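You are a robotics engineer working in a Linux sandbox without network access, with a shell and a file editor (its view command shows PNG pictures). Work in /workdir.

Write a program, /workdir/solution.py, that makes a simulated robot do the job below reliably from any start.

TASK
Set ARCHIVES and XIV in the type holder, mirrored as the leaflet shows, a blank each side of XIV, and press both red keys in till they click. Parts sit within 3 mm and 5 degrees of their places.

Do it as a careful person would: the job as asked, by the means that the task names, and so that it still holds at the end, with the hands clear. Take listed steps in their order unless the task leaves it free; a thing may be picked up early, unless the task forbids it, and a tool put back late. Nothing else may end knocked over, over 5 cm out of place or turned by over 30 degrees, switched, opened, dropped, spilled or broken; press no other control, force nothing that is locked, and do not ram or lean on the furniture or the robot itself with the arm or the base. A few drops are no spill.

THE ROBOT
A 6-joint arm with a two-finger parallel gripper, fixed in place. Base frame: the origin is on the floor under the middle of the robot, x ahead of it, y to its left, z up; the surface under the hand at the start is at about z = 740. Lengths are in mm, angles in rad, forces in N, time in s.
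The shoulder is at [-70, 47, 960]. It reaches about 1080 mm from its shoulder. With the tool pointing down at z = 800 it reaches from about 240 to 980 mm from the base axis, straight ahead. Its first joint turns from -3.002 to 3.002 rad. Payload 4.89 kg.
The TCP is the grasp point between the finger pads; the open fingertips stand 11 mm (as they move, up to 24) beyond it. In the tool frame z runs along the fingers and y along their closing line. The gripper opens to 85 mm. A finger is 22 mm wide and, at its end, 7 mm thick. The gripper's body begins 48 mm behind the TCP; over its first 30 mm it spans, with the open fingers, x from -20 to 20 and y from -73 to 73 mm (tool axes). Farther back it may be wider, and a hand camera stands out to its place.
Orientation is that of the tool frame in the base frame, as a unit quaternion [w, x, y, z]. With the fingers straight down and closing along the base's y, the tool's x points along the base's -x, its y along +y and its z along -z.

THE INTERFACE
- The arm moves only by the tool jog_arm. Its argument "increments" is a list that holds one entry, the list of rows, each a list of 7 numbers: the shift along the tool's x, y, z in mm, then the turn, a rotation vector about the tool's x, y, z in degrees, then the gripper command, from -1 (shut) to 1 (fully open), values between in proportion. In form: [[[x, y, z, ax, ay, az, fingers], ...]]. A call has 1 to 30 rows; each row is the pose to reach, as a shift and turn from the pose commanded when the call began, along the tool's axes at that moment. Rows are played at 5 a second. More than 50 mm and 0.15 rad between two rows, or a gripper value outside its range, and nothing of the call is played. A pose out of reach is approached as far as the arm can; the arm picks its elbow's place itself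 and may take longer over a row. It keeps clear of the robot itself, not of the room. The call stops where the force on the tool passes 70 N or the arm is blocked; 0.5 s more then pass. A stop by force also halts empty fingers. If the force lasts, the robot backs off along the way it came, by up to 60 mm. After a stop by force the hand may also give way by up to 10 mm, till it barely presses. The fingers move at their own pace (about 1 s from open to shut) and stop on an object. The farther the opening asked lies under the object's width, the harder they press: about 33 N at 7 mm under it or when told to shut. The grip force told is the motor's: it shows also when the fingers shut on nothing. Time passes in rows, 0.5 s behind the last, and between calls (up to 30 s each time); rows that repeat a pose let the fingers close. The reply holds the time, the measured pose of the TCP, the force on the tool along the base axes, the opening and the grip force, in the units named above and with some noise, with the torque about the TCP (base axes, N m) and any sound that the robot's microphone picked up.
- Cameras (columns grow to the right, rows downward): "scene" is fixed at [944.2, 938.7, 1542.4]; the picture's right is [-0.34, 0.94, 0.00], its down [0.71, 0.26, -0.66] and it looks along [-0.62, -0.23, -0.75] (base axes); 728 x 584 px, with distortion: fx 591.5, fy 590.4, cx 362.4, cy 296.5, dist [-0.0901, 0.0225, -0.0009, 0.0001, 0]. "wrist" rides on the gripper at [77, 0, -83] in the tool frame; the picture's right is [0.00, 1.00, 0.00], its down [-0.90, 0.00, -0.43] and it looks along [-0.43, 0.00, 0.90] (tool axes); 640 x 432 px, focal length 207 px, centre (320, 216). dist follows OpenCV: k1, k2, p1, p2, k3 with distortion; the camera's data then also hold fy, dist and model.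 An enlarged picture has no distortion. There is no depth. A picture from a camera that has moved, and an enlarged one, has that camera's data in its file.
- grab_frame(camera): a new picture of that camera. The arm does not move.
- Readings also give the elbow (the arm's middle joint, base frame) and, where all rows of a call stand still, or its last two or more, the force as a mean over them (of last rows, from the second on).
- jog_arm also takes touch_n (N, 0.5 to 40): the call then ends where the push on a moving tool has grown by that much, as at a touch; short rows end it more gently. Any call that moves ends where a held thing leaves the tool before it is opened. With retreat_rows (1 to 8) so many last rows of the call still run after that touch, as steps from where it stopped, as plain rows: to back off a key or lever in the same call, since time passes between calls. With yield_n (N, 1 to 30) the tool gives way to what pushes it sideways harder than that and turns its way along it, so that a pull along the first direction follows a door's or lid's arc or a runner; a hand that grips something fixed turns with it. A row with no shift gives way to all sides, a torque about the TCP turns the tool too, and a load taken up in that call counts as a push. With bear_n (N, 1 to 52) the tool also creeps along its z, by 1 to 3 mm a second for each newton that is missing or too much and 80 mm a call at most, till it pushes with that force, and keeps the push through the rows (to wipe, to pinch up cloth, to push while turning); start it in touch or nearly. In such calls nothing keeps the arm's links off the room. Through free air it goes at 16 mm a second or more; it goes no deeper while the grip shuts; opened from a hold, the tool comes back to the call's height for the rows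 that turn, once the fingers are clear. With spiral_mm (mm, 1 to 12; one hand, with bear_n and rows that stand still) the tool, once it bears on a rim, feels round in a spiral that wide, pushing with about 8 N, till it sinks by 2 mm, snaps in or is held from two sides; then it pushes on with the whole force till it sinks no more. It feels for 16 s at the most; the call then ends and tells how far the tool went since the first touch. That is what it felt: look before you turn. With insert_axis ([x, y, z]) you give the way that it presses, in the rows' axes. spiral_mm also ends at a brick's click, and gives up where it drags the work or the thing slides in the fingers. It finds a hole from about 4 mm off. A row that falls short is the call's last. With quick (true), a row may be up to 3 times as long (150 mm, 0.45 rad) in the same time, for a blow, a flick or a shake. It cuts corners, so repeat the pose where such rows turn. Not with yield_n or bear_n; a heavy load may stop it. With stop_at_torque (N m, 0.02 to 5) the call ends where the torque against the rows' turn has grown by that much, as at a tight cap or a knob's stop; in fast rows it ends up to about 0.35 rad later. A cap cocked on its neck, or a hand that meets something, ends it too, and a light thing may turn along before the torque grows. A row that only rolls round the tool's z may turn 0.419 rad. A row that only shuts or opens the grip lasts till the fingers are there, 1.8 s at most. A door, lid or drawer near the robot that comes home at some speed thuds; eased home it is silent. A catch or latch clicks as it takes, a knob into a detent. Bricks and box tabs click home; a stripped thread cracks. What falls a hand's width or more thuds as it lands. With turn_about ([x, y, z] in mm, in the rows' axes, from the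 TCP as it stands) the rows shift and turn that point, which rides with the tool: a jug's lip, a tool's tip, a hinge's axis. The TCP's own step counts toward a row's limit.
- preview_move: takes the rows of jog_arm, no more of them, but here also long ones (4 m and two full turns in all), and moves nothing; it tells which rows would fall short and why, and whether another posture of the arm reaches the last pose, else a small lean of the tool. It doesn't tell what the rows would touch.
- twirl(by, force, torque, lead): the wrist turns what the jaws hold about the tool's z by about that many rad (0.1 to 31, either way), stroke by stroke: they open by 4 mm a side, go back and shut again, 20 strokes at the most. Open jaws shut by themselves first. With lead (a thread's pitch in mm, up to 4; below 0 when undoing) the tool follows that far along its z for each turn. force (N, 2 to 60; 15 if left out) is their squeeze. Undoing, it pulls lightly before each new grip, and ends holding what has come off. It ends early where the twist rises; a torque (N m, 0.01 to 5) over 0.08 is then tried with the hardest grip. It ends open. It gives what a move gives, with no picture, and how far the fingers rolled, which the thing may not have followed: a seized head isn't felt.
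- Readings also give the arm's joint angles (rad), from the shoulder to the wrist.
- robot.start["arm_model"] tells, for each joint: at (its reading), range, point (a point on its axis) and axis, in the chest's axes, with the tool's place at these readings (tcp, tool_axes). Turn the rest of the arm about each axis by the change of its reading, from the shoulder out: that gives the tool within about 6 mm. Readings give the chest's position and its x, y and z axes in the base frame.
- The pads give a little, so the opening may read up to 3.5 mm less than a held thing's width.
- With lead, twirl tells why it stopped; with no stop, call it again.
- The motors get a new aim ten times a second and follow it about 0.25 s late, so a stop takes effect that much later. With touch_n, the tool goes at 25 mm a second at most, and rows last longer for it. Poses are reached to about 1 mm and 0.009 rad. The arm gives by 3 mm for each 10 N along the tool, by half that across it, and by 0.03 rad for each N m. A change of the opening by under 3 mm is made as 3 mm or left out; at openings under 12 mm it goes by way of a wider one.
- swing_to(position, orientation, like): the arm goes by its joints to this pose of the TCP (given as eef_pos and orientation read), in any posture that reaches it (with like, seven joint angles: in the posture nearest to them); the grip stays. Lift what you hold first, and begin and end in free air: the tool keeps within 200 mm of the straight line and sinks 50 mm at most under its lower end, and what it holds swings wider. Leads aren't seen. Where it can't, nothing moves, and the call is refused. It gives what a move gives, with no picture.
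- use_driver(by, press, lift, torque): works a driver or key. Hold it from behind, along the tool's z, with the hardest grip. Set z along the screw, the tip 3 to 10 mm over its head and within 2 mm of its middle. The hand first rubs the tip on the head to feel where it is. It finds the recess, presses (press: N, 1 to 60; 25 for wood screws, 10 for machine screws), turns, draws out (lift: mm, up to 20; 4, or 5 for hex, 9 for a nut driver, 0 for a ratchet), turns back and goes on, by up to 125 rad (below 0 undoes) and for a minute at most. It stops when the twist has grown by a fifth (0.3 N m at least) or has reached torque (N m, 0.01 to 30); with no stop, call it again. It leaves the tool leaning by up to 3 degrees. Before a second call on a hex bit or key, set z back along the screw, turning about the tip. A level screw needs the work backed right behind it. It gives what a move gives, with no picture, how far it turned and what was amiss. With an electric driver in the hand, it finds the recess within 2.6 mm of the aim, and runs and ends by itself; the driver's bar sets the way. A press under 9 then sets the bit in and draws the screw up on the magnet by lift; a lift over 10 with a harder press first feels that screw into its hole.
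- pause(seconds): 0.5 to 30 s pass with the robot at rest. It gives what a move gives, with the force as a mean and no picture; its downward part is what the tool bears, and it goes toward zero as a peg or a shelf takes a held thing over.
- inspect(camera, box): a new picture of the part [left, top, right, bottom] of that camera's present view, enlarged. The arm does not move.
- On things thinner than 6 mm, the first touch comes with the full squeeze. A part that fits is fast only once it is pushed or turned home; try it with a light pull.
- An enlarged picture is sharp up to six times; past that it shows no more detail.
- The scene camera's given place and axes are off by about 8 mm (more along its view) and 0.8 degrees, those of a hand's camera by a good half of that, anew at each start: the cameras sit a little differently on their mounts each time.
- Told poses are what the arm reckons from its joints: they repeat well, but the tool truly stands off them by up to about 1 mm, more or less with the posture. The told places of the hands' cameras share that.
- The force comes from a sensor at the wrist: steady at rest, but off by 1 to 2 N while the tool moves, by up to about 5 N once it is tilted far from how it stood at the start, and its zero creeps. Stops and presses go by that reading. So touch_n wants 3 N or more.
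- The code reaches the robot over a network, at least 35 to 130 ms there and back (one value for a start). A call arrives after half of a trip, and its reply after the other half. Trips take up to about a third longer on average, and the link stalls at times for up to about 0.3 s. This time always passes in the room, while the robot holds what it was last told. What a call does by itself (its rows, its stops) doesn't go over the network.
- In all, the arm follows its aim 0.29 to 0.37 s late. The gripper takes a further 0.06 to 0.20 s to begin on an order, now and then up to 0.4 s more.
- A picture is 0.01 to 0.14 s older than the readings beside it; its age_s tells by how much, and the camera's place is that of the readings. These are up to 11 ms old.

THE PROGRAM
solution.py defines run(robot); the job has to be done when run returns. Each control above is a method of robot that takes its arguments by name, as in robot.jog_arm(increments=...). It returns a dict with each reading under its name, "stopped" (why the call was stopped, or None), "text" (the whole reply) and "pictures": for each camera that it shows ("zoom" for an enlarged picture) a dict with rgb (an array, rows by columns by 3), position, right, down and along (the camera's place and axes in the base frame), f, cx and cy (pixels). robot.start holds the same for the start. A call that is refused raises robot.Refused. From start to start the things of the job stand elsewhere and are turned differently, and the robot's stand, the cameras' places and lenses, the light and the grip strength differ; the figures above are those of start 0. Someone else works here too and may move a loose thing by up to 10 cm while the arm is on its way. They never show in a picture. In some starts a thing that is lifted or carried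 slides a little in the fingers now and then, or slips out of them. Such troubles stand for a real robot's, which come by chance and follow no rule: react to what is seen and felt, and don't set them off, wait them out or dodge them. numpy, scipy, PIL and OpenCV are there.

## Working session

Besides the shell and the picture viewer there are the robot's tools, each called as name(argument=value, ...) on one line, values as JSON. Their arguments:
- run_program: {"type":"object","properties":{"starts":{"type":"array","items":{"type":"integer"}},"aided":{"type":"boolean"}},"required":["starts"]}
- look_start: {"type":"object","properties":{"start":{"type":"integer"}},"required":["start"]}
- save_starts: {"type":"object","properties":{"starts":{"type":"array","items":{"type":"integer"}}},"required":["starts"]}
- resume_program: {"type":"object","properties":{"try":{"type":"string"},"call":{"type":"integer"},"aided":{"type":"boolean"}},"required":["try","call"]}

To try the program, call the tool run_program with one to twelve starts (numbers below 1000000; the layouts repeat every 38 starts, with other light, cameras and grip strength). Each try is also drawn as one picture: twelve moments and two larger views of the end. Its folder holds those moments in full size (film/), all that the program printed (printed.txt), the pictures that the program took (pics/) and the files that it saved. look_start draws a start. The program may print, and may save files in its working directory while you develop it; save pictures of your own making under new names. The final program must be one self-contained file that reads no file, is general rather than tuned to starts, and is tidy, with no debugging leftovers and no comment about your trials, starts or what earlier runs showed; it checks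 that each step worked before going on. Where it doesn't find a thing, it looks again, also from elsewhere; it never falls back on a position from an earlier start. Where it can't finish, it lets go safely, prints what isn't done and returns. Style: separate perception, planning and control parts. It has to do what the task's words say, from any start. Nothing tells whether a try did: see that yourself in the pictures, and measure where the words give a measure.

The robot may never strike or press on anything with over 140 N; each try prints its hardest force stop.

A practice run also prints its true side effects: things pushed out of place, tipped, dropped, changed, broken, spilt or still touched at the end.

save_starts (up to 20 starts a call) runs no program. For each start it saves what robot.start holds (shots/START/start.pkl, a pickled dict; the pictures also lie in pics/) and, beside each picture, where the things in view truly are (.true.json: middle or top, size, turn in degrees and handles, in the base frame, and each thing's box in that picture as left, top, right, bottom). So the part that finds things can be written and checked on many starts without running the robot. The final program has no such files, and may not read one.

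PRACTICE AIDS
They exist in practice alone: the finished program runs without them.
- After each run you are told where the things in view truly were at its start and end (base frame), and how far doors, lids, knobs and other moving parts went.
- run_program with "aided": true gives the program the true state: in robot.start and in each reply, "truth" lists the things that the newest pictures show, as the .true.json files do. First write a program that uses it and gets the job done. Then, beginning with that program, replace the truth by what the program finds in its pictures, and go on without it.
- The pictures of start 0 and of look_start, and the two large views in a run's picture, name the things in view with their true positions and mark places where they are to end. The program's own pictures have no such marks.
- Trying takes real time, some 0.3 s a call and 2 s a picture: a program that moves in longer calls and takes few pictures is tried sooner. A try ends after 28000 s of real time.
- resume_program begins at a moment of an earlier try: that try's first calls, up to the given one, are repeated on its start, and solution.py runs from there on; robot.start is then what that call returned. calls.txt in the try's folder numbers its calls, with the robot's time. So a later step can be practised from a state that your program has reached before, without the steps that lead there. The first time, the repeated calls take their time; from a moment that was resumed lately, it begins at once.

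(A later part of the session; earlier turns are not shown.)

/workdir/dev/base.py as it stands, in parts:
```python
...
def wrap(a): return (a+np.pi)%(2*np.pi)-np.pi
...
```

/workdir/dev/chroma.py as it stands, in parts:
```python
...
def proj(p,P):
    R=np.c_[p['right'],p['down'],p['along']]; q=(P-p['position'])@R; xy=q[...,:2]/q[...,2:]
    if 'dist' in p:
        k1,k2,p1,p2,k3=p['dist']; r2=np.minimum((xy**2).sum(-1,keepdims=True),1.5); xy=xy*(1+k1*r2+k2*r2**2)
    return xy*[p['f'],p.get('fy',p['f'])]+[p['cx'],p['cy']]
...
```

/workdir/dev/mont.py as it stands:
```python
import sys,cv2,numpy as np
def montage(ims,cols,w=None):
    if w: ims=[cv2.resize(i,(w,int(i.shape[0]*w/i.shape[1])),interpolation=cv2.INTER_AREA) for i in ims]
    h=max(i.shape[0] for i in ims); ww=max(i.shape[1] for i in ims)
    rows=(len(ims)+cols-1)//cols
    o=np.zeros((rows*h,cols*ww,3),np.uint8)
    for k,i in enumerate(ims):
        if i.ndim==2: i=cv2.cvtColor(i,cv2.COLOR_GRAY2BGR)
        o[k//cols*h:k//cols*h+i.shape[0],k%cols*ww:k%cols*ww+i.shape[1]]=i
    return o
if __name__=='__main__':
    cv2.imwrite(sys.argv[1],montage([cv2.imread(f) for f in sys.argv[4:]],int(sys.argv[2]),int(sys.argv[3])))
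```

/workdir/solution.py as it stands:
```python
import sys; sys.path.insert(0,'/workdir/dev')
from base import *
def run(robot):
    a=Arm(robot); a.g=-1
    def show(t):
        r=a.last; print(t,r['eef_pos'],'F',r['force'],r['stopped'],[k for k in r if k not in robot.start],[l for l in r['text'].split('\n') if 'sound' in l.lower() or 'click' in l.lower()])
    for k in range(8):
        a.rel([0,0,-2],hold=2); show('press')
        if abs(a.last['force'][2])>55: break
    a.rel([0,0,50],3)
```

View /workdir/dev/m.png

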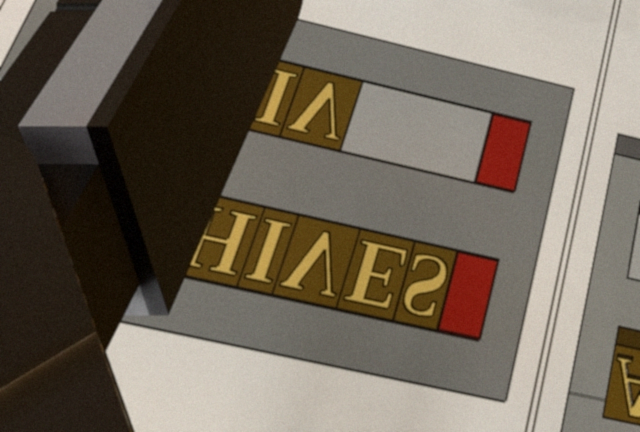

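```bash
mkdir -p /workdir/dev/src; cd /workdir; python3 - <<'EOF'
import pickle,numpy as np,textwrap,cv2
G=pickle.load(open('dev/glyphs.pkl','rb'))
out=['# Outlines of the mirrored glyphs as seen from above, in tenths of a millimetre: "x,y x,y ...",',
     '# with "|" before the outline of a hole.','GLYPHS = {']
for k in 'ARCHIVESXOT':
    W,polys=G[k]; allp=np.vstack(polys); c=(allp.max(0)+allp.min(0))/2
    parts=[]
    polys=sorted(polys,key=lambda p:-abs(cv2.contourArea(p.astype(np.float32))))
    for i,p in enumerate(polys):
        p=(p-c)*0.998
        p=cv2.approxPolyDP((p*100).astype(np.int32)[:,None],17 if k in 'OT' else 13,True)[:,0]/100
        area=0.5*np.sum(p[:,0]*np.roll(p[:,1],-1)-p[:,1]*np.roll(p[:,0],-1))
        if (area>0)!=(i==0): p=p[::-1]
        parts.append(' '.join('%d,%d'%tuple(np.round(q*10)) for q in p))
    s=' | '.join(parts); L=textwrap.wrap(s,86)
    out.append('    "%s": "%s%s"%s'%(k,L[0],' ' if len(L)>1 else '',',' if len(L)==1 else ''))
    for i,l in enumerate(L[1:]):
        last=i==len(L)-2; out.append('         "%s%s"%s'%(l,'' if last else ' ',',' if last else ''))
out.append('}')
open('dev/glyph_block.txt','w').write('\n'.join(out)+'\n')
EOF
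cat > dev/src/a_model.py <<'EOF'
"""Set ARCHIVES and XIV in the type holder, mirrored, and lock both lines with the red keys.

Parts of this file: models of the things, geometry, perception, planning, control, and the job.
Lengths are in mm and angles in rad; a pose is a 4x4 matrix, in the base frame unless named.
"""
import itertools
from dataclasses import dataclass, field
from functools import lru_cache

import cv2
import numpy as np
from scipy import ndimage, optimize
from scipy.spatial.transform import Rotation

# =================================================================================================
# Models of the things
# =================================================================================================

TABLE_Z = 740.0

# The holder's frame lies in the middle of its top: x runs from the red seats along the channels,
# y points to the side marked HEAD.
HOLDER_SIZE = np.array([208.0, 106.8, 18.0])
CHANNEL_Y = (24.5, -24.5)
CHANNEL_LENGTH, CHANNEL_WIDTH, CHANNEL_DEPTH = 179.4, 26.6, 10.0
SEAT_LENGTH = 16.0

TRAY_SIZE = np.array([232.0, 182.0, 10.0])
TRAY_RIM, TRAY_FLOOR = 7.0, 5.0

# The leaflet's sheet and its darker patches: left, top, right, bottom, grey level.
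LEAFLET_SIZE, LEAFLET_SLOPE = (420.0, 300.0), np.radians(60)
LEAFLET_PRINT = [(12, 7, 188, 26, .55), (14, 81, 138, 141, .55), (150, 83, 273, 142, .8),
                 (168, 79, 264, 98, .4), (285, 80, 407, 140, .8), (334, 102, 368, 120, .4),
                 (59, 213, 144, 293, .8), (70, 204, 84, 269, .3), (151, 200, 274, 260, .55),
                 (160, 204, 266, 221, .35), (287, 203, 409, 266, .52), (295, 213, 401, 228, .35),
                 (283, 163, 409, 176, .6)]

# A part's frame lies in its middle and is the holder's when the part is set: x along the line,
# y to the head of the glyph, z up. O and T are spare letters that stay where they are.
LETTER_WIDTH = dict(A=23.2, R=23.7, C=19.7, H=24.6, I=12.1, V=22.6, E=20.2, S=15.8, X=22.9,
                    O=22.1, T=21.3)
SIZE = {letter: np.array([width, 25.3, 23.0]) for letter, width in LETTER_WIDTH.items()}
SIZE.update(blank=np.array([52.2, 25.3, 19.5]), key=np.array([15.0, 25.0, 28.0]))
RELIEF = 2.0
KEY_NOSE_LENGTH, KEY_NOSE_WIDTH = 7.0, 10.0
SAME_BOTH_WAYS = ("I", "blank", "key")

# Each line from the closed end of its channel to the red seat, as the leaflet shows.
LINES = (("A", "R", "C", "H", "I", "V", "E", "S", "key"), ("blank", "X", "I", "V", "blank", "key"))

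@GLYPHS@

# The hand, in the tool frame.
PAD_WIDTH, PAD_THICKNESS, PAD_LENGTH, FULL_GAP = 22.0, 7.5, 37.0, 85.0
CAMERA_PLACE = (77.0, 0.0, -83.0)
CAMERA_PITCH = np.radians(25.45)


def fingertip_z(gap):
    """How far the fingertips stand beyond the TCP; the fingers swing on 57.5 mm links."""
    return np.sqrt(57.5 ** 2 - (gap / 2 - 5.7) ** 2) - 33.0


def glyph_outlines(letter):
    """The glyph's outlines in mm, each running with the raised face on its left."""
    return [np.array([pair.split(",") for pair in outline.split()], float) / 10
            for outline in GLYPHS[letter].split("|")]


# =================================================================================================
# Geometry
# =================================================================================================

UP = np.array([0.0, 0.0, 1.0])


def pose_of(position=(0, 0, 0), rotation=None):
    pose = np.eye(4)
    pose[:3, 3] = position
    if rotation is not None:
        pose[:3, :3] = rotation
    return pose


def rotation_by(vector):
    return Rotation.from_rotvec(vector).as_matrix()


def level_pose(position, yaw):
    return pose_of(position, rotation_by(yaw * UP))


def yaw_of(pose):
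    return np.arctan2(pose[1, 0], pose[0, 0])


def inverse(pose):
    return np.linalg.inv(pose)


def apply(pose, points):
    return np.asarray(points, float) @ pose[:3, :3].T + pose[:3, 3]


def shifted(pose, shift):
    """The pose (or stack of poses) moved by a shift along the base axes."""
    moved = pose.copy()
    moved[..., :3, 3] += shift
    return moved


def nudged(pose, twist):
    """The pose shifted by twist[:3] and turned about its own origin by twist[3:]."""
    return pose_of(pose[:3, 3] + twist[:3], rotation_by(twist[3:]) @ pose[:3, :3])


def offset(pose, other):
    """Distance and angle between two poses."""
    turn = Rotation.from_matrix(pose[:3, :3].T @ other[:3, :3])
    return np.linalg.norm(pose[:3, 3] - other[:3, 3]), turn.magnitude()


def unit(vectors):
    return vectors / np.maximum(np.linalg.norm(vectors, axis=-1, keepdims=True), 1e-9)


def grid(half_x, half_y, step):
    """Points of the plane z = 0 round the origin, as an array of rows (y) by columns (x)."""
    xs, ys = (np.arange(-round(half / step), round(half / step) + 1) * step
              for half in (half_x, half_y))
    x, y = np.meshgrid(xs, ys)
    return np.stack([x, y, np.zeros_like(x)], axis=-1)


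def in_rectangle(points, half_x, half_y):
    return (abs(points[..., 0]) <= half_x) & (abs(points[..., 1]) <= half_y)


@dataclass
class Box:
    pose: np.ndarray
    half: np.ndarray

    def corners(self):
        return apply(self.pose, list(itertools.product(*[(-h, h) for h in self.half])))

    def local(self, points):
        return (points - self.pose[:3, 3]) @ self.pose[:3, :3]

    def distance(self, points):
        """Distance of points from the box; negative inside."""
        excess = abs(self.local(points)) - self.half
        return np.linalg.norm(np.maximum(excess, 0), axis=-1) + np.minimum(excess.max(axis=-1), 0)

    def hides(self, eye, points):
        """Whether the box lies between the eye and each point."""
        start = self.local(eye)
        ray = self.local(points) - start
        ray[abs(ray) < 1e-9] = 1e-9
        one, other = (-self.half - start) / ray, (self.half - start) / ray
        enter, leave = np.minimum(one, other).max(axis=-1), np.maximum(one, other).min(axis=-1)
        return (enter < leave) & (enter < 1) & (leave > 0)

    def grown(self, margin):
        return Box(self.pose, self.half + margin)


def box_between(pose, low, high):
    """The box with these opposite corners in the frame of the pose."""
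    low, high = np.array(low, float), np.array(high, float)
    return Box(pose @ pose_of((low + high) / 2), abs(high - low) / 2)


@dataclass(eq=False)
class Part:
    """A letter, blank or key where it was last seen."""
    kind: str
    pose: np.ndarray
    score: float = 0.0

    @property
    def position(self):
        return self.pose[:3, 3]

    def box(self):
        return Box(self.pose, SIZE[self.kind] / 2)


def half_height(kind, rotation):
    """Height of a part's middle over its lowest corner."""
    return abs(rotation[2, :3]) @ SIZE[kind] / 2


def holder_boxes(holder):
    """The holder's floor and walls."""
    x, y, height = HOLDER_SIZE / [2, 2, 1]
    end, (head, foot), side = CHANNEL_LENGTH / 2, CHANNEL_Y, CHANNEL_WIDTH / 2
    spans = [(-x, head + side, x, y), (-x, foot + side, x, head - side), (-x, -y, x, foot - side),
             (-x, -y, -end, y), (end, -y, x, y)]
    return ([box_between(holder, (-x, -y, -height), (x, y, -CHANNEL_DEPTH))]
            + [box_between(holder, (x0, y0, -height), (x1, y1, 0)) for x0, y0, x1, y1 in spans])


def tray_boxes(tray):
    """A tray's floor and rims; its frame lies in the middle of its underside."""
    x, y, height = TRAY_SIZE / [2, 2, 1]
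    spans = [(-x, -y, x, TRAY_RIM - y), (-x, y - TRAY_RIM, x, y),
             (-x, -y, TRAY_RIM - x, y), (x - TRAY_RIM, -y, x, y)]
    return ([box_between(tray, (-x, -y, 0), (x, y, TRAY_FLOOR))]
            + [box_between(tray, (x0, y0, 0), (x1, y1, height)) for x0, y0, x1, y1 in spans])


def sheet_pose(leaflet):
    """The frame of the leaflet's sheet, from that of the middle of its lower edge."""
    return leaflet @ pose_of(rotation=rotation_by([LEAFLET_SLOPE, 0, 0]))


def leaflet_boxes(leaflet):
    """The leaflet's sheet, and the space under it that its stand takes."""
    width, height = LEAFLET_SIZE
    return [box_between(sheet_pose(leaflet), (-width / 2, 0, -6), (width / 2, height + 4, 0)),
            box_between(leaflet, (-width / 2, 80, 0), (width / 2, 230, 120))]


def place_in_line(line, index):
    """Where a part belongs in the holder's frame; the line's play is shared out evenly."""
    kinds = LINES[line]
    widths = [SIZE[kind][0] for kind in kinds]
    play = (CHANNEL_LENGTH - sum(widths)) / (len(kinds) + 1)
    x = CHANNEL_LENGTH / 2 - sum(widths[:index]) - widths[index] / 2 - play * (index + 1)
    return pose_of((x, CHANNEL_Y[line], SIZE[kinds[index]][2] / 2 - CHANNEL_DEPTH))
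EOF
cat > dev/src/b_view.py <<'EOF'


# =================================================================================================
# Perception: pictures and edge fitting
# =================================================================================================

class View:
    """A picture with its camera's pose, its colour maps and what of the hand stands in it."""

    def __init__(self, picture, camera=None, hand=()):
        axes = np.column_stack([picture["right"], picture["down"], picture["along"]])
        told = pose_of(picture["position"], Rotation.from_matrix(axes).as_matrix())
        self.camera = told if camera is None else camera
        self.hand = list(hand)
        self.focal = np.array([picture["f"], picture.get("fy", picture["f"])], float)
        self.centre = np.array([picture["cx"], picture["cy"]], float) - 0.5
        self.radial = np.array(picture.get("dist", np.zeros(5)), float)[:2]
        rgb = cv2.GaussianBlur(np.asarray(picture["rgb"], np.float32), (0, 0), 0.7)
        self.size = np.array(rgb.shape[1::-1])
        self.lab = cv2.cvtColor(rgb / 255, cv2.COLOR_RGB2Lab) * np.float32([1, 1.5, 1.5])
        red, green, blue = np.log(rgb + 8).transpose(2, 0, 1)
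        # Ratios of the colours hardly change in a shadow. Warmth grows from steel over felt to
        # wood; tint is high on brass and low on red.
        self.light = np.ascontiguousarray(green)
        self.warmth = red - blue
        self.tint = 2 * green - red - blue

    @property
    def eye(self):
        return self.camera[:3, 3]

    def project(self, points):
        local = (points - self.eye) @ self.camera[:3, :3]
        depth = local[..., 2:]
        flat = np.where(depth > 1, local[..., :2] / np.maximum(depth, 1), 1e3)
        if self.radial.any():
            square = np.minimum((flat ** 2).sum(axis=-1, keepdims=True), 1.5)
            flat = flat * (1 + self.radial[0] * square + self.radial[1] * square ** 2)
        return flat * self.focal + self.centre

    def pixels_per_mm(self, point):
        return self.focal[0] / max((point - self.eye) @ self.camera[:3, 2], 1)

    def shows(self, points, blockers=(), border=2):
        """Whether each point lies in the picture and is hidden by neither hand nor blockers."""
        pixels = self.project(points)
        shown = ((pixels >= border) & (pixels <= self.size - 1 - border)).all(axis=-1)
        for box in itertools.chain(self.hand, blockers):
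            shown &= ~box.hides(self.eye, points)
        return shown

    def sample(self, image, points):
        """The values of one of the maps at a 2-D array of points."""
        return sample_pixels(image, self.project(points))


def sample_pixels(image, pixels):
    pixels = np.clip(pixels, -1e4, 1e4).astype(np.float32)
    return cv2.remap(image, pixels, None, cv2.INTER_LINEAR, borderMode=cv2.BORDER_REPLICATE)


def hand_boxes(tool, gap):
    """Boxes round the fingers and the gripper's body."""
    tip, inner = fingertip_z(gap), gap / 2
    boxes = [box_between(tool, (-24, -75, -48), (24, 75, -110))]
    for side in (-1, 1):
        boxes += [box_between(tool, (-12, side * (inner + .6), tip + .8),
                              (12, side * (inner + 9), tip - 20)),
                  box_between(tool, (-12, side * (inner + .6), tip - 10),
                              (12, side * (inner + 17), tip - 40)),
                  box_between(tool, (-21, side * (inner - 2), tip - 34),
                              (21, side * max(inner + 40, 66), -60))]
    return boxes


@dataclass
class Edges:
    """Points on a model's edges, with the edge's direction and the normals of its two faces."""
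    points: np.ndarray
    along: np.ndarray
    faces: np.ndarray
    glyph: np.ndarray


def edges_from(segments, spacing):
    """Edges from segments (start, end, normal of one face, of the other, belongs to a glyph)."""
    rows = []
    for start, end, one, other, glyph in segments:
        start, end = np.array(start, float), np.array(end, float)
        length = np.linalg.norm(end - start)
        count = int(round(length / spacing - (0 if glyph else 0.5)))
        rows += [(start + (end - start) * (i + 0.5) / count, (end - start) / length,
                  (one, other), glyph) for i in range(count)]
    return Edges(*(np.array(column) for column in zip(*rows)))


def flat_outline(corners, z, glyph=False):
    """Segments round a level polygon that is seen from above."""
    return [((*a, z), (*b, z), UP, UP, glyph) for a, b in zip(corners, np.roll(corners, -1, 0))]


def rectangle(half_x, half_y, y=0.0):
    return np.array([(-half_x, -half_y), (half_x, -half_y), (half_x, half_y),
                     (-half_x, half_y)]) + (0, y)


def body_profile(kind):
    """The x-z outline of a part's body, anticlockwise; the body is this drawn out along y."""
    x, _, z = SIZE[kind] / 2
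    if kind == "key":
        nose, shoulder = KEY_NOSE_WIDTH / 2, KEY_NOSE_LENGTH - z
        return np.array([(-nose, -z), (nose, -z), (x, shoulder), (x, z), (-x, z), (-x, shoulder)])
    top = z - RELIEF if kind in GLYPHS else z
    return np.array([(-x, -z), (x, -z), (x, top), (-x, top)])


def body_corners(kind):
    return np.array([(x, side * SIZE[kind][1] / 2, z)
                     for x, z in body_profile(kind) for side in (-1, 1)])


@lru_cache(None)
def part_edges(kind):
    profile, y = body_profile(kind), SIZE[kind][1] / 2
    following = np.roll(profile, -1, 0)
    normals = unit(np.array([(dz, 0, -dx) for dx, dz in following - profile]))
    segments = []
    for i, ((x0, z0), (x1, z1)) in enumerate(zip(profile, following)):
        segments.append(((x0, -y, z0), (x0, y, z0), normals[i - 1], normals[i], False))
        segments += [((x0, side * y, z0), (x1, side * y, z1), normals[i], (0, side, 0), False)
                     for side in (-1, 1)]
    if kind in GLYPHS:
        for outline in glyph_outlines(kind):
            segments += flat_outline(outline, SIZE[kind][2] / 2, glyph=True)
    return edges_from(segments, 1.6)


@lru_cache(None)
def holder_edges():
    bevel = 0.4
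    segments = flat_outline(rectangle(*HOLDER_SIZE[:2] / 2 - bevel / 2), 0)
    for y in CHANNEL_Y:
        segments += flat_outline(
            rectangle(CHANNEL_LENGTH / 2 + bevel, CHANNEL_WIDTH / 2 + bevel, y), 0)
    return edges_from(segments, 3.0)


@lru_cache(None)
def tray_edges():
    return edges_from(flat_outline(rectangle(*TRAY_SIZE[:2] / 2 - TRAY_RIM), TRAY_FLOOR + 1), 6.0)


@dataclass
class Matches:
    """Where one view shows a model's edge points: pixel, normal there, and the edge's contrast."""
    view: View
    index: np.ndarray
    pixels: np.ndarray
    normals: np.ndarray
    contrast: np.ndarray
    scale: float

    def misses(self, edges, pose):
        """Distances in mm from the model's edge points to the edges found."""
        projected = self.view.project(apply(pose, edges.points[self.index]))
        return ((projected - self.pixels) * self.normals).sum(axis=1) / self.scale

    def weights(self):
        return np.clip(self.contrast / 2.5, 0, 1) ** 2


def match_edges(edges, pose, view, reach, blockers=()):
    """Look across each visible edge point, up to `reach` mm, for the strongest change of colour."""
    points = apply(pose, edges.points)
    facing = np.einsum("nfk,nk->nf", edges.faces @ pose[:3, :3].T, unit(view.eye - points))
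    grazing = (facing.min(axis=1) > 0) & (facing.min(axis=1) < 0.2)
    index = np.flatnonzero((facing.max(axis=1) > 0.05) & ~grazing & view.shows(points, blockers, 4))
    if len(index) < 4:
        return None
    points = points[index]
    scale = view.pixels_per_mm(points.mean(axis=0))
    pixels = view.project(points)
    along = unit(view.project(points + edges.along[index] @ pose[:3, :3].T) - pixels)
    normals = np.column_stack([-along[:, 1], along[:, 0]])
    span = max(reach * scale, 2.0)
    steps = np.arange(-np.ceil(2 * span) - 3, np.ceil(2 * span) + 4) / 2
    across = pixels[:, None] + steps[:, None] * normals[:, None]
    profile = sum(sample_pixels(view.lab, across + k * along[:, None]) for k in (-1.5, 0, 1.5)) / 3
    slope = 2 * ndimage.gaussian_filter1d(profile, 1.6, axis=1, order=1, mode="nearest")
    strength = np.linalg.norm(slope, axis=2)
    glyph = edges.glyph[index]
    strength[glyph] *= slope[glyph, :, 0] < 0
    best = (strength * np.exp(-0.5 * (steps / span) ** 2))[:, 2:-2].argmax(axis=1) + 2
    before, peak, after = (strength[np.arange(len(index)), best + k] for k in (-1, 0, 1))
    fine = np.clip((after - before) / np.maximum(2 * (2 * peak - before - after), 1e-6), -1.5, 1.5)
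    found = pixels + (steps[best] + fine / 2)[:, None] * normals
    return Matches(view, index, found, normals, peak, scale)


def freedoms(shifts, turns=(), axes=np.eye(3)):
    """Twists that a fit may use, from (axis number, spread) pairs; turns in degrees."""
    return np.array([np.r_[axes[:, axis] * spread, 0, 0, 0] for axis, spread in shifts]
                    + [np.r_[0, 0, 0, axes[:, axis] * np.radians(spread)] for axis, spread in turns])


FLAT = freedoms([(0, 20), (1, 20)], [(2, 20)])
LEVEL = freedoms([(0, 20), (1, 20), (2, 4)], [(2, 20)])
FREE = freedoms([(0, 20), (1, 20), (2, 10)], [(0, 15), (1, 15), (2, 20)])


def fit_pose(edges, pose, views, free, reaches, blockers=()):
    """Move a model along the twists `free` till its edges lie on those of the views.

    Gives the pose and the share of the visible edge points that found an edge in their place.
    """
    amounts, matches = np.zeros(len(free)), []

    def misses(trial):
        moved = nudged(pose, trial @ free)
        return np.concatenate([match.misses(edges, moved) for match in matches])

    for reach in reaches:
        current = nudged(pose, amounts @ free)
        matches = [match for view in views
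                   if (match := match_edges(edges, current, view, reach, blockers))]
        if not matches:
            return pose, 0.0
        contrast = np.concatenate([match.weights() for match in matches])
        blur = np.concatenate([np.full(len(match.index), 1 / match.scale) for match in matches])
        tolerance = np.maximum(reach / 3, 0.6 * blur)
        miss = misses(amounts)
        jacobian = np.column_stack([(misses(amounts + 0.01 * step) - miss) / 0.01
                                    for step in np.eye(len(free))])
        change = np.zeros(len(free))
        for _ in range(6):
            left = miss + jacobian @ change
            weight = contrast / (1 + (left / tolerance) ** 2) ** 2 / (2 * tolerance) ** 2
            change = -np.linalg.solve(jacobian.T * weight @ jacobian + np.eye(len(free)),
                                      jacobian.T @ (weight * miss) + amounts)
        amounts = amounts + change
    hit = abs(misses(amounts)) < np.maximum(0.45, blur)
    return nudged(pose, amounts @ free), float(np.mean(hit * np.minimum(4 * contrast, 1)))


def calibrate_mount(mount, holder, shots):
    """Fit the hand camera's mount and the holder's pose to (view, tool pose) pairs."""
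    edges = holder_edges()
    spread = np.r_[np.full(3, 6.0), np.radians([1, 1, 1]), 30, 30, 1.0, np.radians(20)]

    def unpack(amounts):
        values = amounts * spread
        fitted = nudged(mount, values[:6])
        for view, tool in shots:
            view.camera = tool @ fitted
        return fitted, nudged(holder, np.r_[values[6:9], 0, 0, values[9]])

    def misses(amounts):
        pose = unpack(amounts)[1]
        return np.concatenate([match.misses(edges, pose) * match.weights() for match in matches]
                              + [amounts * 0.3])

    # The fit starts from the edges that each view shows by itself, whatever the mount's error.
    amounts = np.zeros(len(spread))
    starts = [fit_pose(edges, holder, [view], FREE, (10, 7, 5, 3, 2, 1.5))[0] for view, _ in shots]
    for reach in (1.5, 1.5, 1.0, 0.8):
        matches = [match for (view, _), start in zip(shots, starts)
                   if (match := match_edges(edges, start, view, reach))]
        amounts = optimize.least_squares(misses, amounts, loss="soft_l1", f_scale=0.2).x
        starts = [unpack(amounts)[1]] * len(shots)
    return (*unpack(amounts), float(np.median(abs(misses(amounts)))))
EOF
cat > dev/src/c_scene.py <<'EOF'


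# =================================================================================================
# Perception: holder, trays, leaflet and clutter
# =================================================================================================

def rotated_search(layers, patterns, half, step, yaws):
    """Best response over the yaws at each cell of some maps, and the yaw that gives it.

    `patterns` gives, for points in the sought thing's frame, one filter for each layer.
    """
    cells = grid(half, half, step)
    responses = np.array([
        sum(cv2.filter2D(layer, -1, kernel.astype(np.float32), borderType=cv2.BORDER_REPLICATE)
            for layer, kernel in zip(layers, patterns(cells @ rotation_by(yaw * UP))))
        for yaw in yaws])
    return responses.max(axis=0), yaws[responses.argmax(axis=0)]


def contrast_filter(plus, minus):
    return plus / plus.sum() - minus / minus.sum()


def top_view(view, centre, half, step):
    """Level cells round a point with the view's warmth and tint there, and which it shows."""
    cells = grid(half, half, step) + centre
    blur = max(0.4 * step * view.pixels_per_mm(np.asarray(centre)), 0.3)
    warmth, tint = (view.sample(cv2.GaussianBlur(layer, (0, 0), blur), cells)
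                    for layer in (view.warmth, view.tint))
    return cells, warmth, tint, view.shows(cells)


def holder_patterns(points):
    x, y = HOLDER_SIZE[:2] / 2
    in_line = abs(abs(points[..., 1]) - CHANNEL_Y[0])
    channels = (in_line < CHANNEL_WIDTH / 2 + 3) & (abs(points[..., 0]) < CHANNEL_LENGTH / 2 + 3)
    frame = in_rectangle(points, x - 1, y - 1) & ~channels
    around = in_rectangle(points, x + 16, y + 16) & ~in_rectangle(points, x + 2, y + 2)
    seats = (in_line < 12) & (abs(points[..., 0] + (CHANNEL_LENGTH - SEAT_LENGTH) / 2) < 9)
    near_seats = (in_line < 24) & (abs(points[..., 0]) < x) & ~seats
    return contrast_filter(around, frame), 0.7 * contrast_filter(seats, near_seats)


def find_holder(view, centre, half):
    """The pose of the steel frame with two red seats in the square round a point, or None."""
    step = 3.0
    cells, warmth, tint, shown = top_view(view, (*centre[:2], TABLE_Z + HOLDER_SIZE[2]), half, step)
    if shown.sum() < 2000:
        return None
    wood = np.percentile(warmth[shown], 60)
    layers = (np.where(shown, np.clip(warmth / wood, 0, 1), 0.6).astype(np.float32),
              np.where(shown, np.clip(-tint / 0.5, 0, 1), 0).astype(np.float32))
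    response, yaw = rotated_search(layers, holder_patterns, 140, step,
                                   np.radians(np.arange(0, 360, 4)))
    best = np.unravel_index(response.argmax(), response.shape)
    return level_pose(cells[best], yaw[best]) if response[best] > 0.6 else None


def tray_patterns(points):
    x, y = TRAY_SIZE[:2] / 2 - TRAY_RIM
    inside = in_rectangle(points, x - 2, y - 2) & ~in_rectangle(points, x - 22, y - 22)
    around = in_rectangle(points, x + 18, y + 18) & ~in_rectangle(points, x + 2, y + 2)
    return [contrast_filter(around, inside)]


def find_trays(view, centre, half, blockers):
    """Poses of the felt-lined trays in the square round a point."""
    step = 4.0
    cells, warmth, _, shown = top_view(view, (*centre[:2], TABLE_Z + TRAY_FLOOR), half, step)
    shown &= view.shows(cells, blockers)
    if shown.sum() < 2000:
        return []
    wood = np.percentile(warmth[shown], 60)
    layer = np.where(shown, np.clip(warmth / wood, 0.3, 0.9), 0.75).astype(np.float32)
    response, yaw = rotated_search([layer], tray_patterns, 170, step,
                                   np.radians(np.arange(0, 180, 3)))
    trays = []
    while response.max() > 0.24 and len(trays) < 3:
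        best = np.unravel_index(response.argmax(), response.shape)
        trays.append(level_pose(cells[best] - TRAY_FLOOR * UP, yaw[best]))
        response[np.linalg.norm(cells - cells[best], axis=-1) < TRAY_SIZE[1]] = 0
    return trays


def leaflet_pattern(step):
    """Points on the leaflet's sheet, in the frame of its lower edge, and their grey levels."""
    width, height = (int(side) for side in LEAFLET_SIZE)
    sheet = np.ones((height, width), np.float32)
    for left, top, right, bottom, grey in LEAFLET_PRINT:
        sheet[top:bottom, left:right] = grey
    sheet = cv2.GaussianBlur(np.log(sheet), (0, 0), step / 3)
    rows, columns = np.mgrid[step // 2 + 2:height - 2:step, step // 2 + 2:width - 2:step]
    points = np.stack([columns - width / 2, height - rows, 0 * rows], axis=-1).reshape(-1, 3)
    return apply(sheet_pose(np.eye(4)), points), sheet[rows, columns].ravel()


def correlation(values, pattern, weights):
    """Weighted correlation of each row of values with a pattern."""
    total = np.maximum(weights.sum(axis=-1, keepdims=True), 1e-6)
    values, pattern = (array - (array * weights).sum(axis=-1, keepdims=True) / total
                       for array in (values, pattern))
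    power = (weights * values ** 2).sum(axis=-1) * (weights * pattern ** 2).sum(axis=-1)
    return (weights * values * pattern).sum(axis=-1) / np.sqrt(power + 1e-6)


def fit_leaflet(view, leaflet):
    """Refine the leaflet's pose by its print; gives the pose and how well the print agrees."""
    place = np.r_[leaflet[:2, 3], 200 * yaw_of(leaflet)]

    def pose_at(values):
        return level_pose((*values[:2], leaflet[2, 3]), values[2] / 200)

    def disagreement(values):
        seen = view.sample(light, apply(pose_at(values), points)[None])[0]
        return -correlation(seen, grey, shown)

    for step in (16, 6):
        points, grey = leaflet_pattern(step)
        world = apply(pose_at(place), points)
        shown = view.shows(world).astype(float)
        if shown.mean() < 0.4:
            return leaflet, 0.0
        scale = view.pixels_per_mm(world.mean(axis=0))
        light = cv2.GaussianBlur(view.light, (0, 0), max(scale * step / 4, 0.3))
        simplex = place + np.vstack([np.zeros(3), step * np.eye(3)])
        result = optimize.minimize(disagreement, place, method="Nelder-Mead",
                                   options=dict(initial_simplex=simplex, xatol=0.2, fatol=1e-3))
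        place = result.x
    return pose_at(place), -result.fun


def find_leaflet(view, centre, half):
    """The leaflet's pose in the square round a point, or None."""
    points, grey = leaflet_pattern(28)
    places = (grid(half, half, 18) + (*centre[:2], TABLE_Z)).reshape(-1, 3)
    light = cv2.GaussianBlur(view.light, (0, 0), max(8 * view.pixels_per_mm(centre), 0.5))
    candidates = []
    for yaw in np.radians(np.arange(0, 360, 7.5)):
        turn = rotation_by(yaw * UP)
        pixels = view.project(places[:, None] + points @ turn.T)
        shown = ((pixels > 0) & (pixels < view.size)).all(axis=-1)
        facing = unit(view.eye - places) @ turn @ sheet_pose(np.eye(4))[:3, 2] > 0.1
        score = correlation(sample_pixels(light, pixels), grey, shown) * shown.mean(axis=1) * facing
        candidates.append((score.max(), level_pose(places[score.argmax()], yaw)))
    candidates.sort(key=lambda candidate: -candidate[0])
    pose, score = max((fit_leaflet(view, pose) for _, pose in candidates[:6]),
                      key=lambda fit: fit[1])
    return pose if score > 0.6 else None


def find_hampers(view, centre, half, blockers):
    """Boxes round the heaps of yellow cloth, with room for the hamper that holds them."""
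    step, cloth_z, hamper_height = 4.0, TABLE_Z + 60, 100.0
    cells, _, tint, shown = top_view(view, (*centre[:2], cloth_z), half, step)
    yellow = ((tint > 0.65) & shown & view.shows(cells, blockers)).astype(np.uint8)
    yellow = cv2.morphologyEx(yellow, cv2.MORPH_OPEN, np.ones((12, 12), np.uint8))
    boxes = []
    for outline in cv2.findContours(yellow, cv2.RETR_EXTERNAL, cv2.CHAIN_APPROX_SIMPLE)[0]:
        middle, sides, angle = cv2.minAreaRect(outline)
        position = cells[0, 0] + (*(step * np.array(middle)), TABLE_Z + hamper_height / 2 - cloth_z)
        boxes.append(Box(level_pose(position, np.radians(angle)),
                         np.r_[step * np.array(sides) / 2 + 25, hamper_height / 2]))
    return boxes
EOF
cat > dev/build.py <<'EOF'
import glob,sys
def source(extra=()):
    s=''.join(open(f).read() for f in sorted(glob.glob('/workdir/dev/src/[a-y]_*.py')))
    return s.replace('@GLYPHS@\n',open('/workdir/dev/glyph_block.txt').read())
if __name__=='__main__':
    s=source(); open('/workdir/dev/lib.py','w').write(s)
    if len(sys.argv)>1:
        extra=''.join(open(f).read() for f in sys.argv[1:] if f!='final')
        open('/workdir/solution.py','w').write(s+extra)
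EOF
cat > dev/t_scene.py <<'EOF'
import sys,pickle,json,os,time; sys.path.insert(0,'/workdir/dev')
from lib import *
from mont import montage
out=[]
for s in sorted(int(x) for x in os.listdir('shots')):
    if not os.path.exists(f'shots/{s}/start.pkl'): continue
    d=pickle.load(open(f'shots/{s}/start.pkl','rb')); T=json.load(open(f'shots/{s}/pics/000_scene.true.json'))['things']
    h=[t for t in T if 'holder' in t['name']][0]
    t0=time.time(); v=View(d['pictures']['scene']); c=v.eye+v.camera[:3,2]*(740-v.eye[2])/v.camera[2,2]
    H=find_holder(v,c,600); t1=time.time()
    if H is None: print(s,'no holder'); continue
    Lf=find_leaflet(v,H[:3,3],520); t2=time.time()
    bl=(leaflet_boxes(Lf) if Lf is not None else [])+[Box(H,HOLDER_SIZE/2+4)]
    Tr=find_trays(v,H[:3,3],620,bl); Hm=find_hampers(v,H[:3,3],800,bl)
    print(s,(H[:2,3]-h['centre'][:2]).round(),round((np.degrees(yaw_of(H))-h['yaw']+180)%360-180),'leaf',None if Lf is None else (Lf[:2,3].round().tolist(),round(np.degrees(yaw_of(Lf))),round(float(fit_leaflet(v,Lf)[1]),2)),'trays',[(*t[:2,3].astype(int).tolist(),round(np.degrees(yaw_of(t)))) for t in Tr],'hamp',[(*b.pose[:2,3].astype(int).tolist(),*b.half[:2].astype(int).tolist()) for b in Hm],'%.1f %.1f %.1f'%(t1-t0,t2-t1,time.time()-t2))
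EOF
python3 dev/build.py; python3 dev/t_scene.py
```

```text
0 [11. 12.] 1 leaf ([440.0, 497.0], -177, 0.83) trays [(667, 641, 0), (147, 637, 0)] hamp [] 1.3 3.2 0.4
1 [  6. -11.] -1 leaf ([264.0, 469.0], 178, 0.62) trays [(609, 628, 0), (93, 616, 0)] hamp [(837, 600, 73, 73)] 1.2 3.4 0.4
2 [-25.   3.] 2 leaf ([573.0, 190.0], 133, 0.79) trays [(852, 156, 135), (464, 528, 135)] hamp [(974, -29, 87, 71)] 1.1 3.1 0.4
3 [-6.  6.] -1 leaf ([225.0, 598.0], 177, 0.82) trays [(26, 732, 0), (546, 736, 0)] hamp [(832, 710, 83, 83)] 1.1 3.3 0.4
4 [-7. 11.] 0 leaf ([346.0, 578.0], 180, 0.83) trays [(88, 735, 0), (600, 743, 12)] hamp [(770, 1203, 49, 47), (854, 703, 97, 71)] 1.1 3.1 0.4
5 [-35.  -7.] -3 leaf ([426.0, 456.0], -176, 0.77) trays [(76, 615, 0), (616, 615, 0)] hamp [(870, 581, 111, 103)] 1.1 3.1 0.5
6 [-19.  17.] 0 leaf ([379.0, 553.0], 176, 0.85) trays [(62, 687, 0), (582, 699, 0)] hamp [(844, 673, 111, 79)] 1.1 3.1 0.5
7 [7. 6.] -2 leaf ([356.0, 483.0], 179, 0.79) trays [(662, 637, 0), (146, 637, 0)] hamp [] 1.1 3.3 0.5
8 [-20.  23.] 1 leaf ([403.0, 615.0], 174, 0.85) trays [(22, 752, 0), (538, 748, 0)] hamp [(820, 712, 109, 83)] 1.1 3.5 0.4
9 [13. -3.] 3 leaf ([629.0, 164.0], 135, 0.62) trays [(476, 483, 135), (860, 111, 138)] hamp [(1026, -100, 122, 99)] 1.1 3.1 0.4
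10 [-3.  2.] 2 leaf ([374.0, 543.0], 175, 0.82) trays [(644, 681, 0), (128, 681, 0)] hamp [] 1.1 3.4 0.5
12 [-9. -2.] -1 leaf None trays [(496, 455, 135), (860, 87, 135), (556, 95, 138)] hamp [] 1.1 3.0 0.4
13 [2. 3.] 0 leaf ([430.0, 476.0], 176, 0.79) trays [(80, 623, 3), (612, 631, 0)] hamp [] 1.0 3.2 0.5
14 [-15.  10.] 0 leaf ([417.0, 483.0], -176, 0.75) trays [(75, 630, 0), (595, 634, 0), (679, 1138, 0)] hamp [(705, 1128, 55, 59), (625, 1112, 75, 59), (885, 604, 107, 87)] 1.1 3.2 0.5
15 [ -4. -13.] 1 leaf ([365.0, 507.0], -174, 0.82) trays [(82, 661, 0), (606, 665, 0), (698, 1201, 90)] hamp [(668, 1163, 75, 55), (890, 647, 99, 85)] 1.2 3.4 0.5
16 [-1. 24.] 1 leaf None trays [(503, 466, 135), (875, 110, 135), (435, 218, 144)] hamp [(1267, 386, 49, 53), (1035, -89, 106, 93)] 1.2 3.2 0.4
17 [-3. -7.] -2 leaf ([395.0, 533.0], 175, 0.73) trays [(87, 674, 0), (603, 670, 0)] hamp [(875, 636, 115, 77)] 1.1 3.2 0.5
18 [15. 11.] 2 leaf ([284.0, 505.0], -173, 0.78) trays [(568, 649, 0), (60, 641, 0)] hamp [(774, 647, 83, 63)] 1.1 3.2 0.4
20 [-5. -3.] -1 leaf ([646.0, 133.0], 134, 0.82) trays [(531, 495, 135), (899, 119, 138)] hamp [(1053, -58, 91, 87)] 1.1 3.4 0.5
21 [ 6. -3.] 1 leaf ([590.0, 176.0], 135, 0.82) trays [(918, 53, 135), (546, 413, 135)] hamp [(1046, -128, 67, 65)] 1.2 3.3 0.5
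22 [-25.  13.] 0 leaf ([631.0, 239.0], 140, 0.81) trays [(927, 165, 135), (539, 545, 135)] hamp [(1079, -16, 91, 113)] 1.1 3.0 0.4
23 [ 11. -20.] 1 leaf None trays [(848, 39, 135), (528, 15, 132)] hamp [] 1.1 3.3 0.4
24 [ 13. -18.] 1 leaf None trays [(429, 447, 135), (817, 55, 135), (353, 171, 45)] hamp [(1175, 419, 49, 55), (983, -202, 118, 86)] 1.1 3.4 0.4
```

```bash
cd /workdir; ls; ls dev dev/src runs shots; wc -l dev/src/*.py dev/*.py
```

```text
dev
pics
runs
shots
solution.py
start0
dev:
__pycache__
base.py
build.py
chroma.py
glyph_block.txt
glyphs.pkl
glyphs.py
he0.npy
leaf.png
leaf.py
lib.py
m.png
m2.png
meas.py
meas2.py
mont.py
src
t_scene.py

dev/src:
a_model.py
b_view.py
c_scene.py

runs:
002_start1
003_start0
005_start0
006_start0
007_start0
008_start0
009_start0

shots:
0
1
10
12
13
14
15
16
17
18
2
20
21
22
23
24
3
4
5
6
7
8
9
  232 dev/src/a_model.py
  270 dev/src/b_view.py
  163 dev/src/c_scene.py
   59 dev/base.py
    9 dev/build.py
   15 dev/chroma.py
   32 dev/glyphs.py
   17 dev/leaf.py
  704 dev/lib.py
   51 dev/meas.py
   22 dev/meas2.py
   12 dev/mont.py
   15 dev/t_scene.py
 1601 total
```

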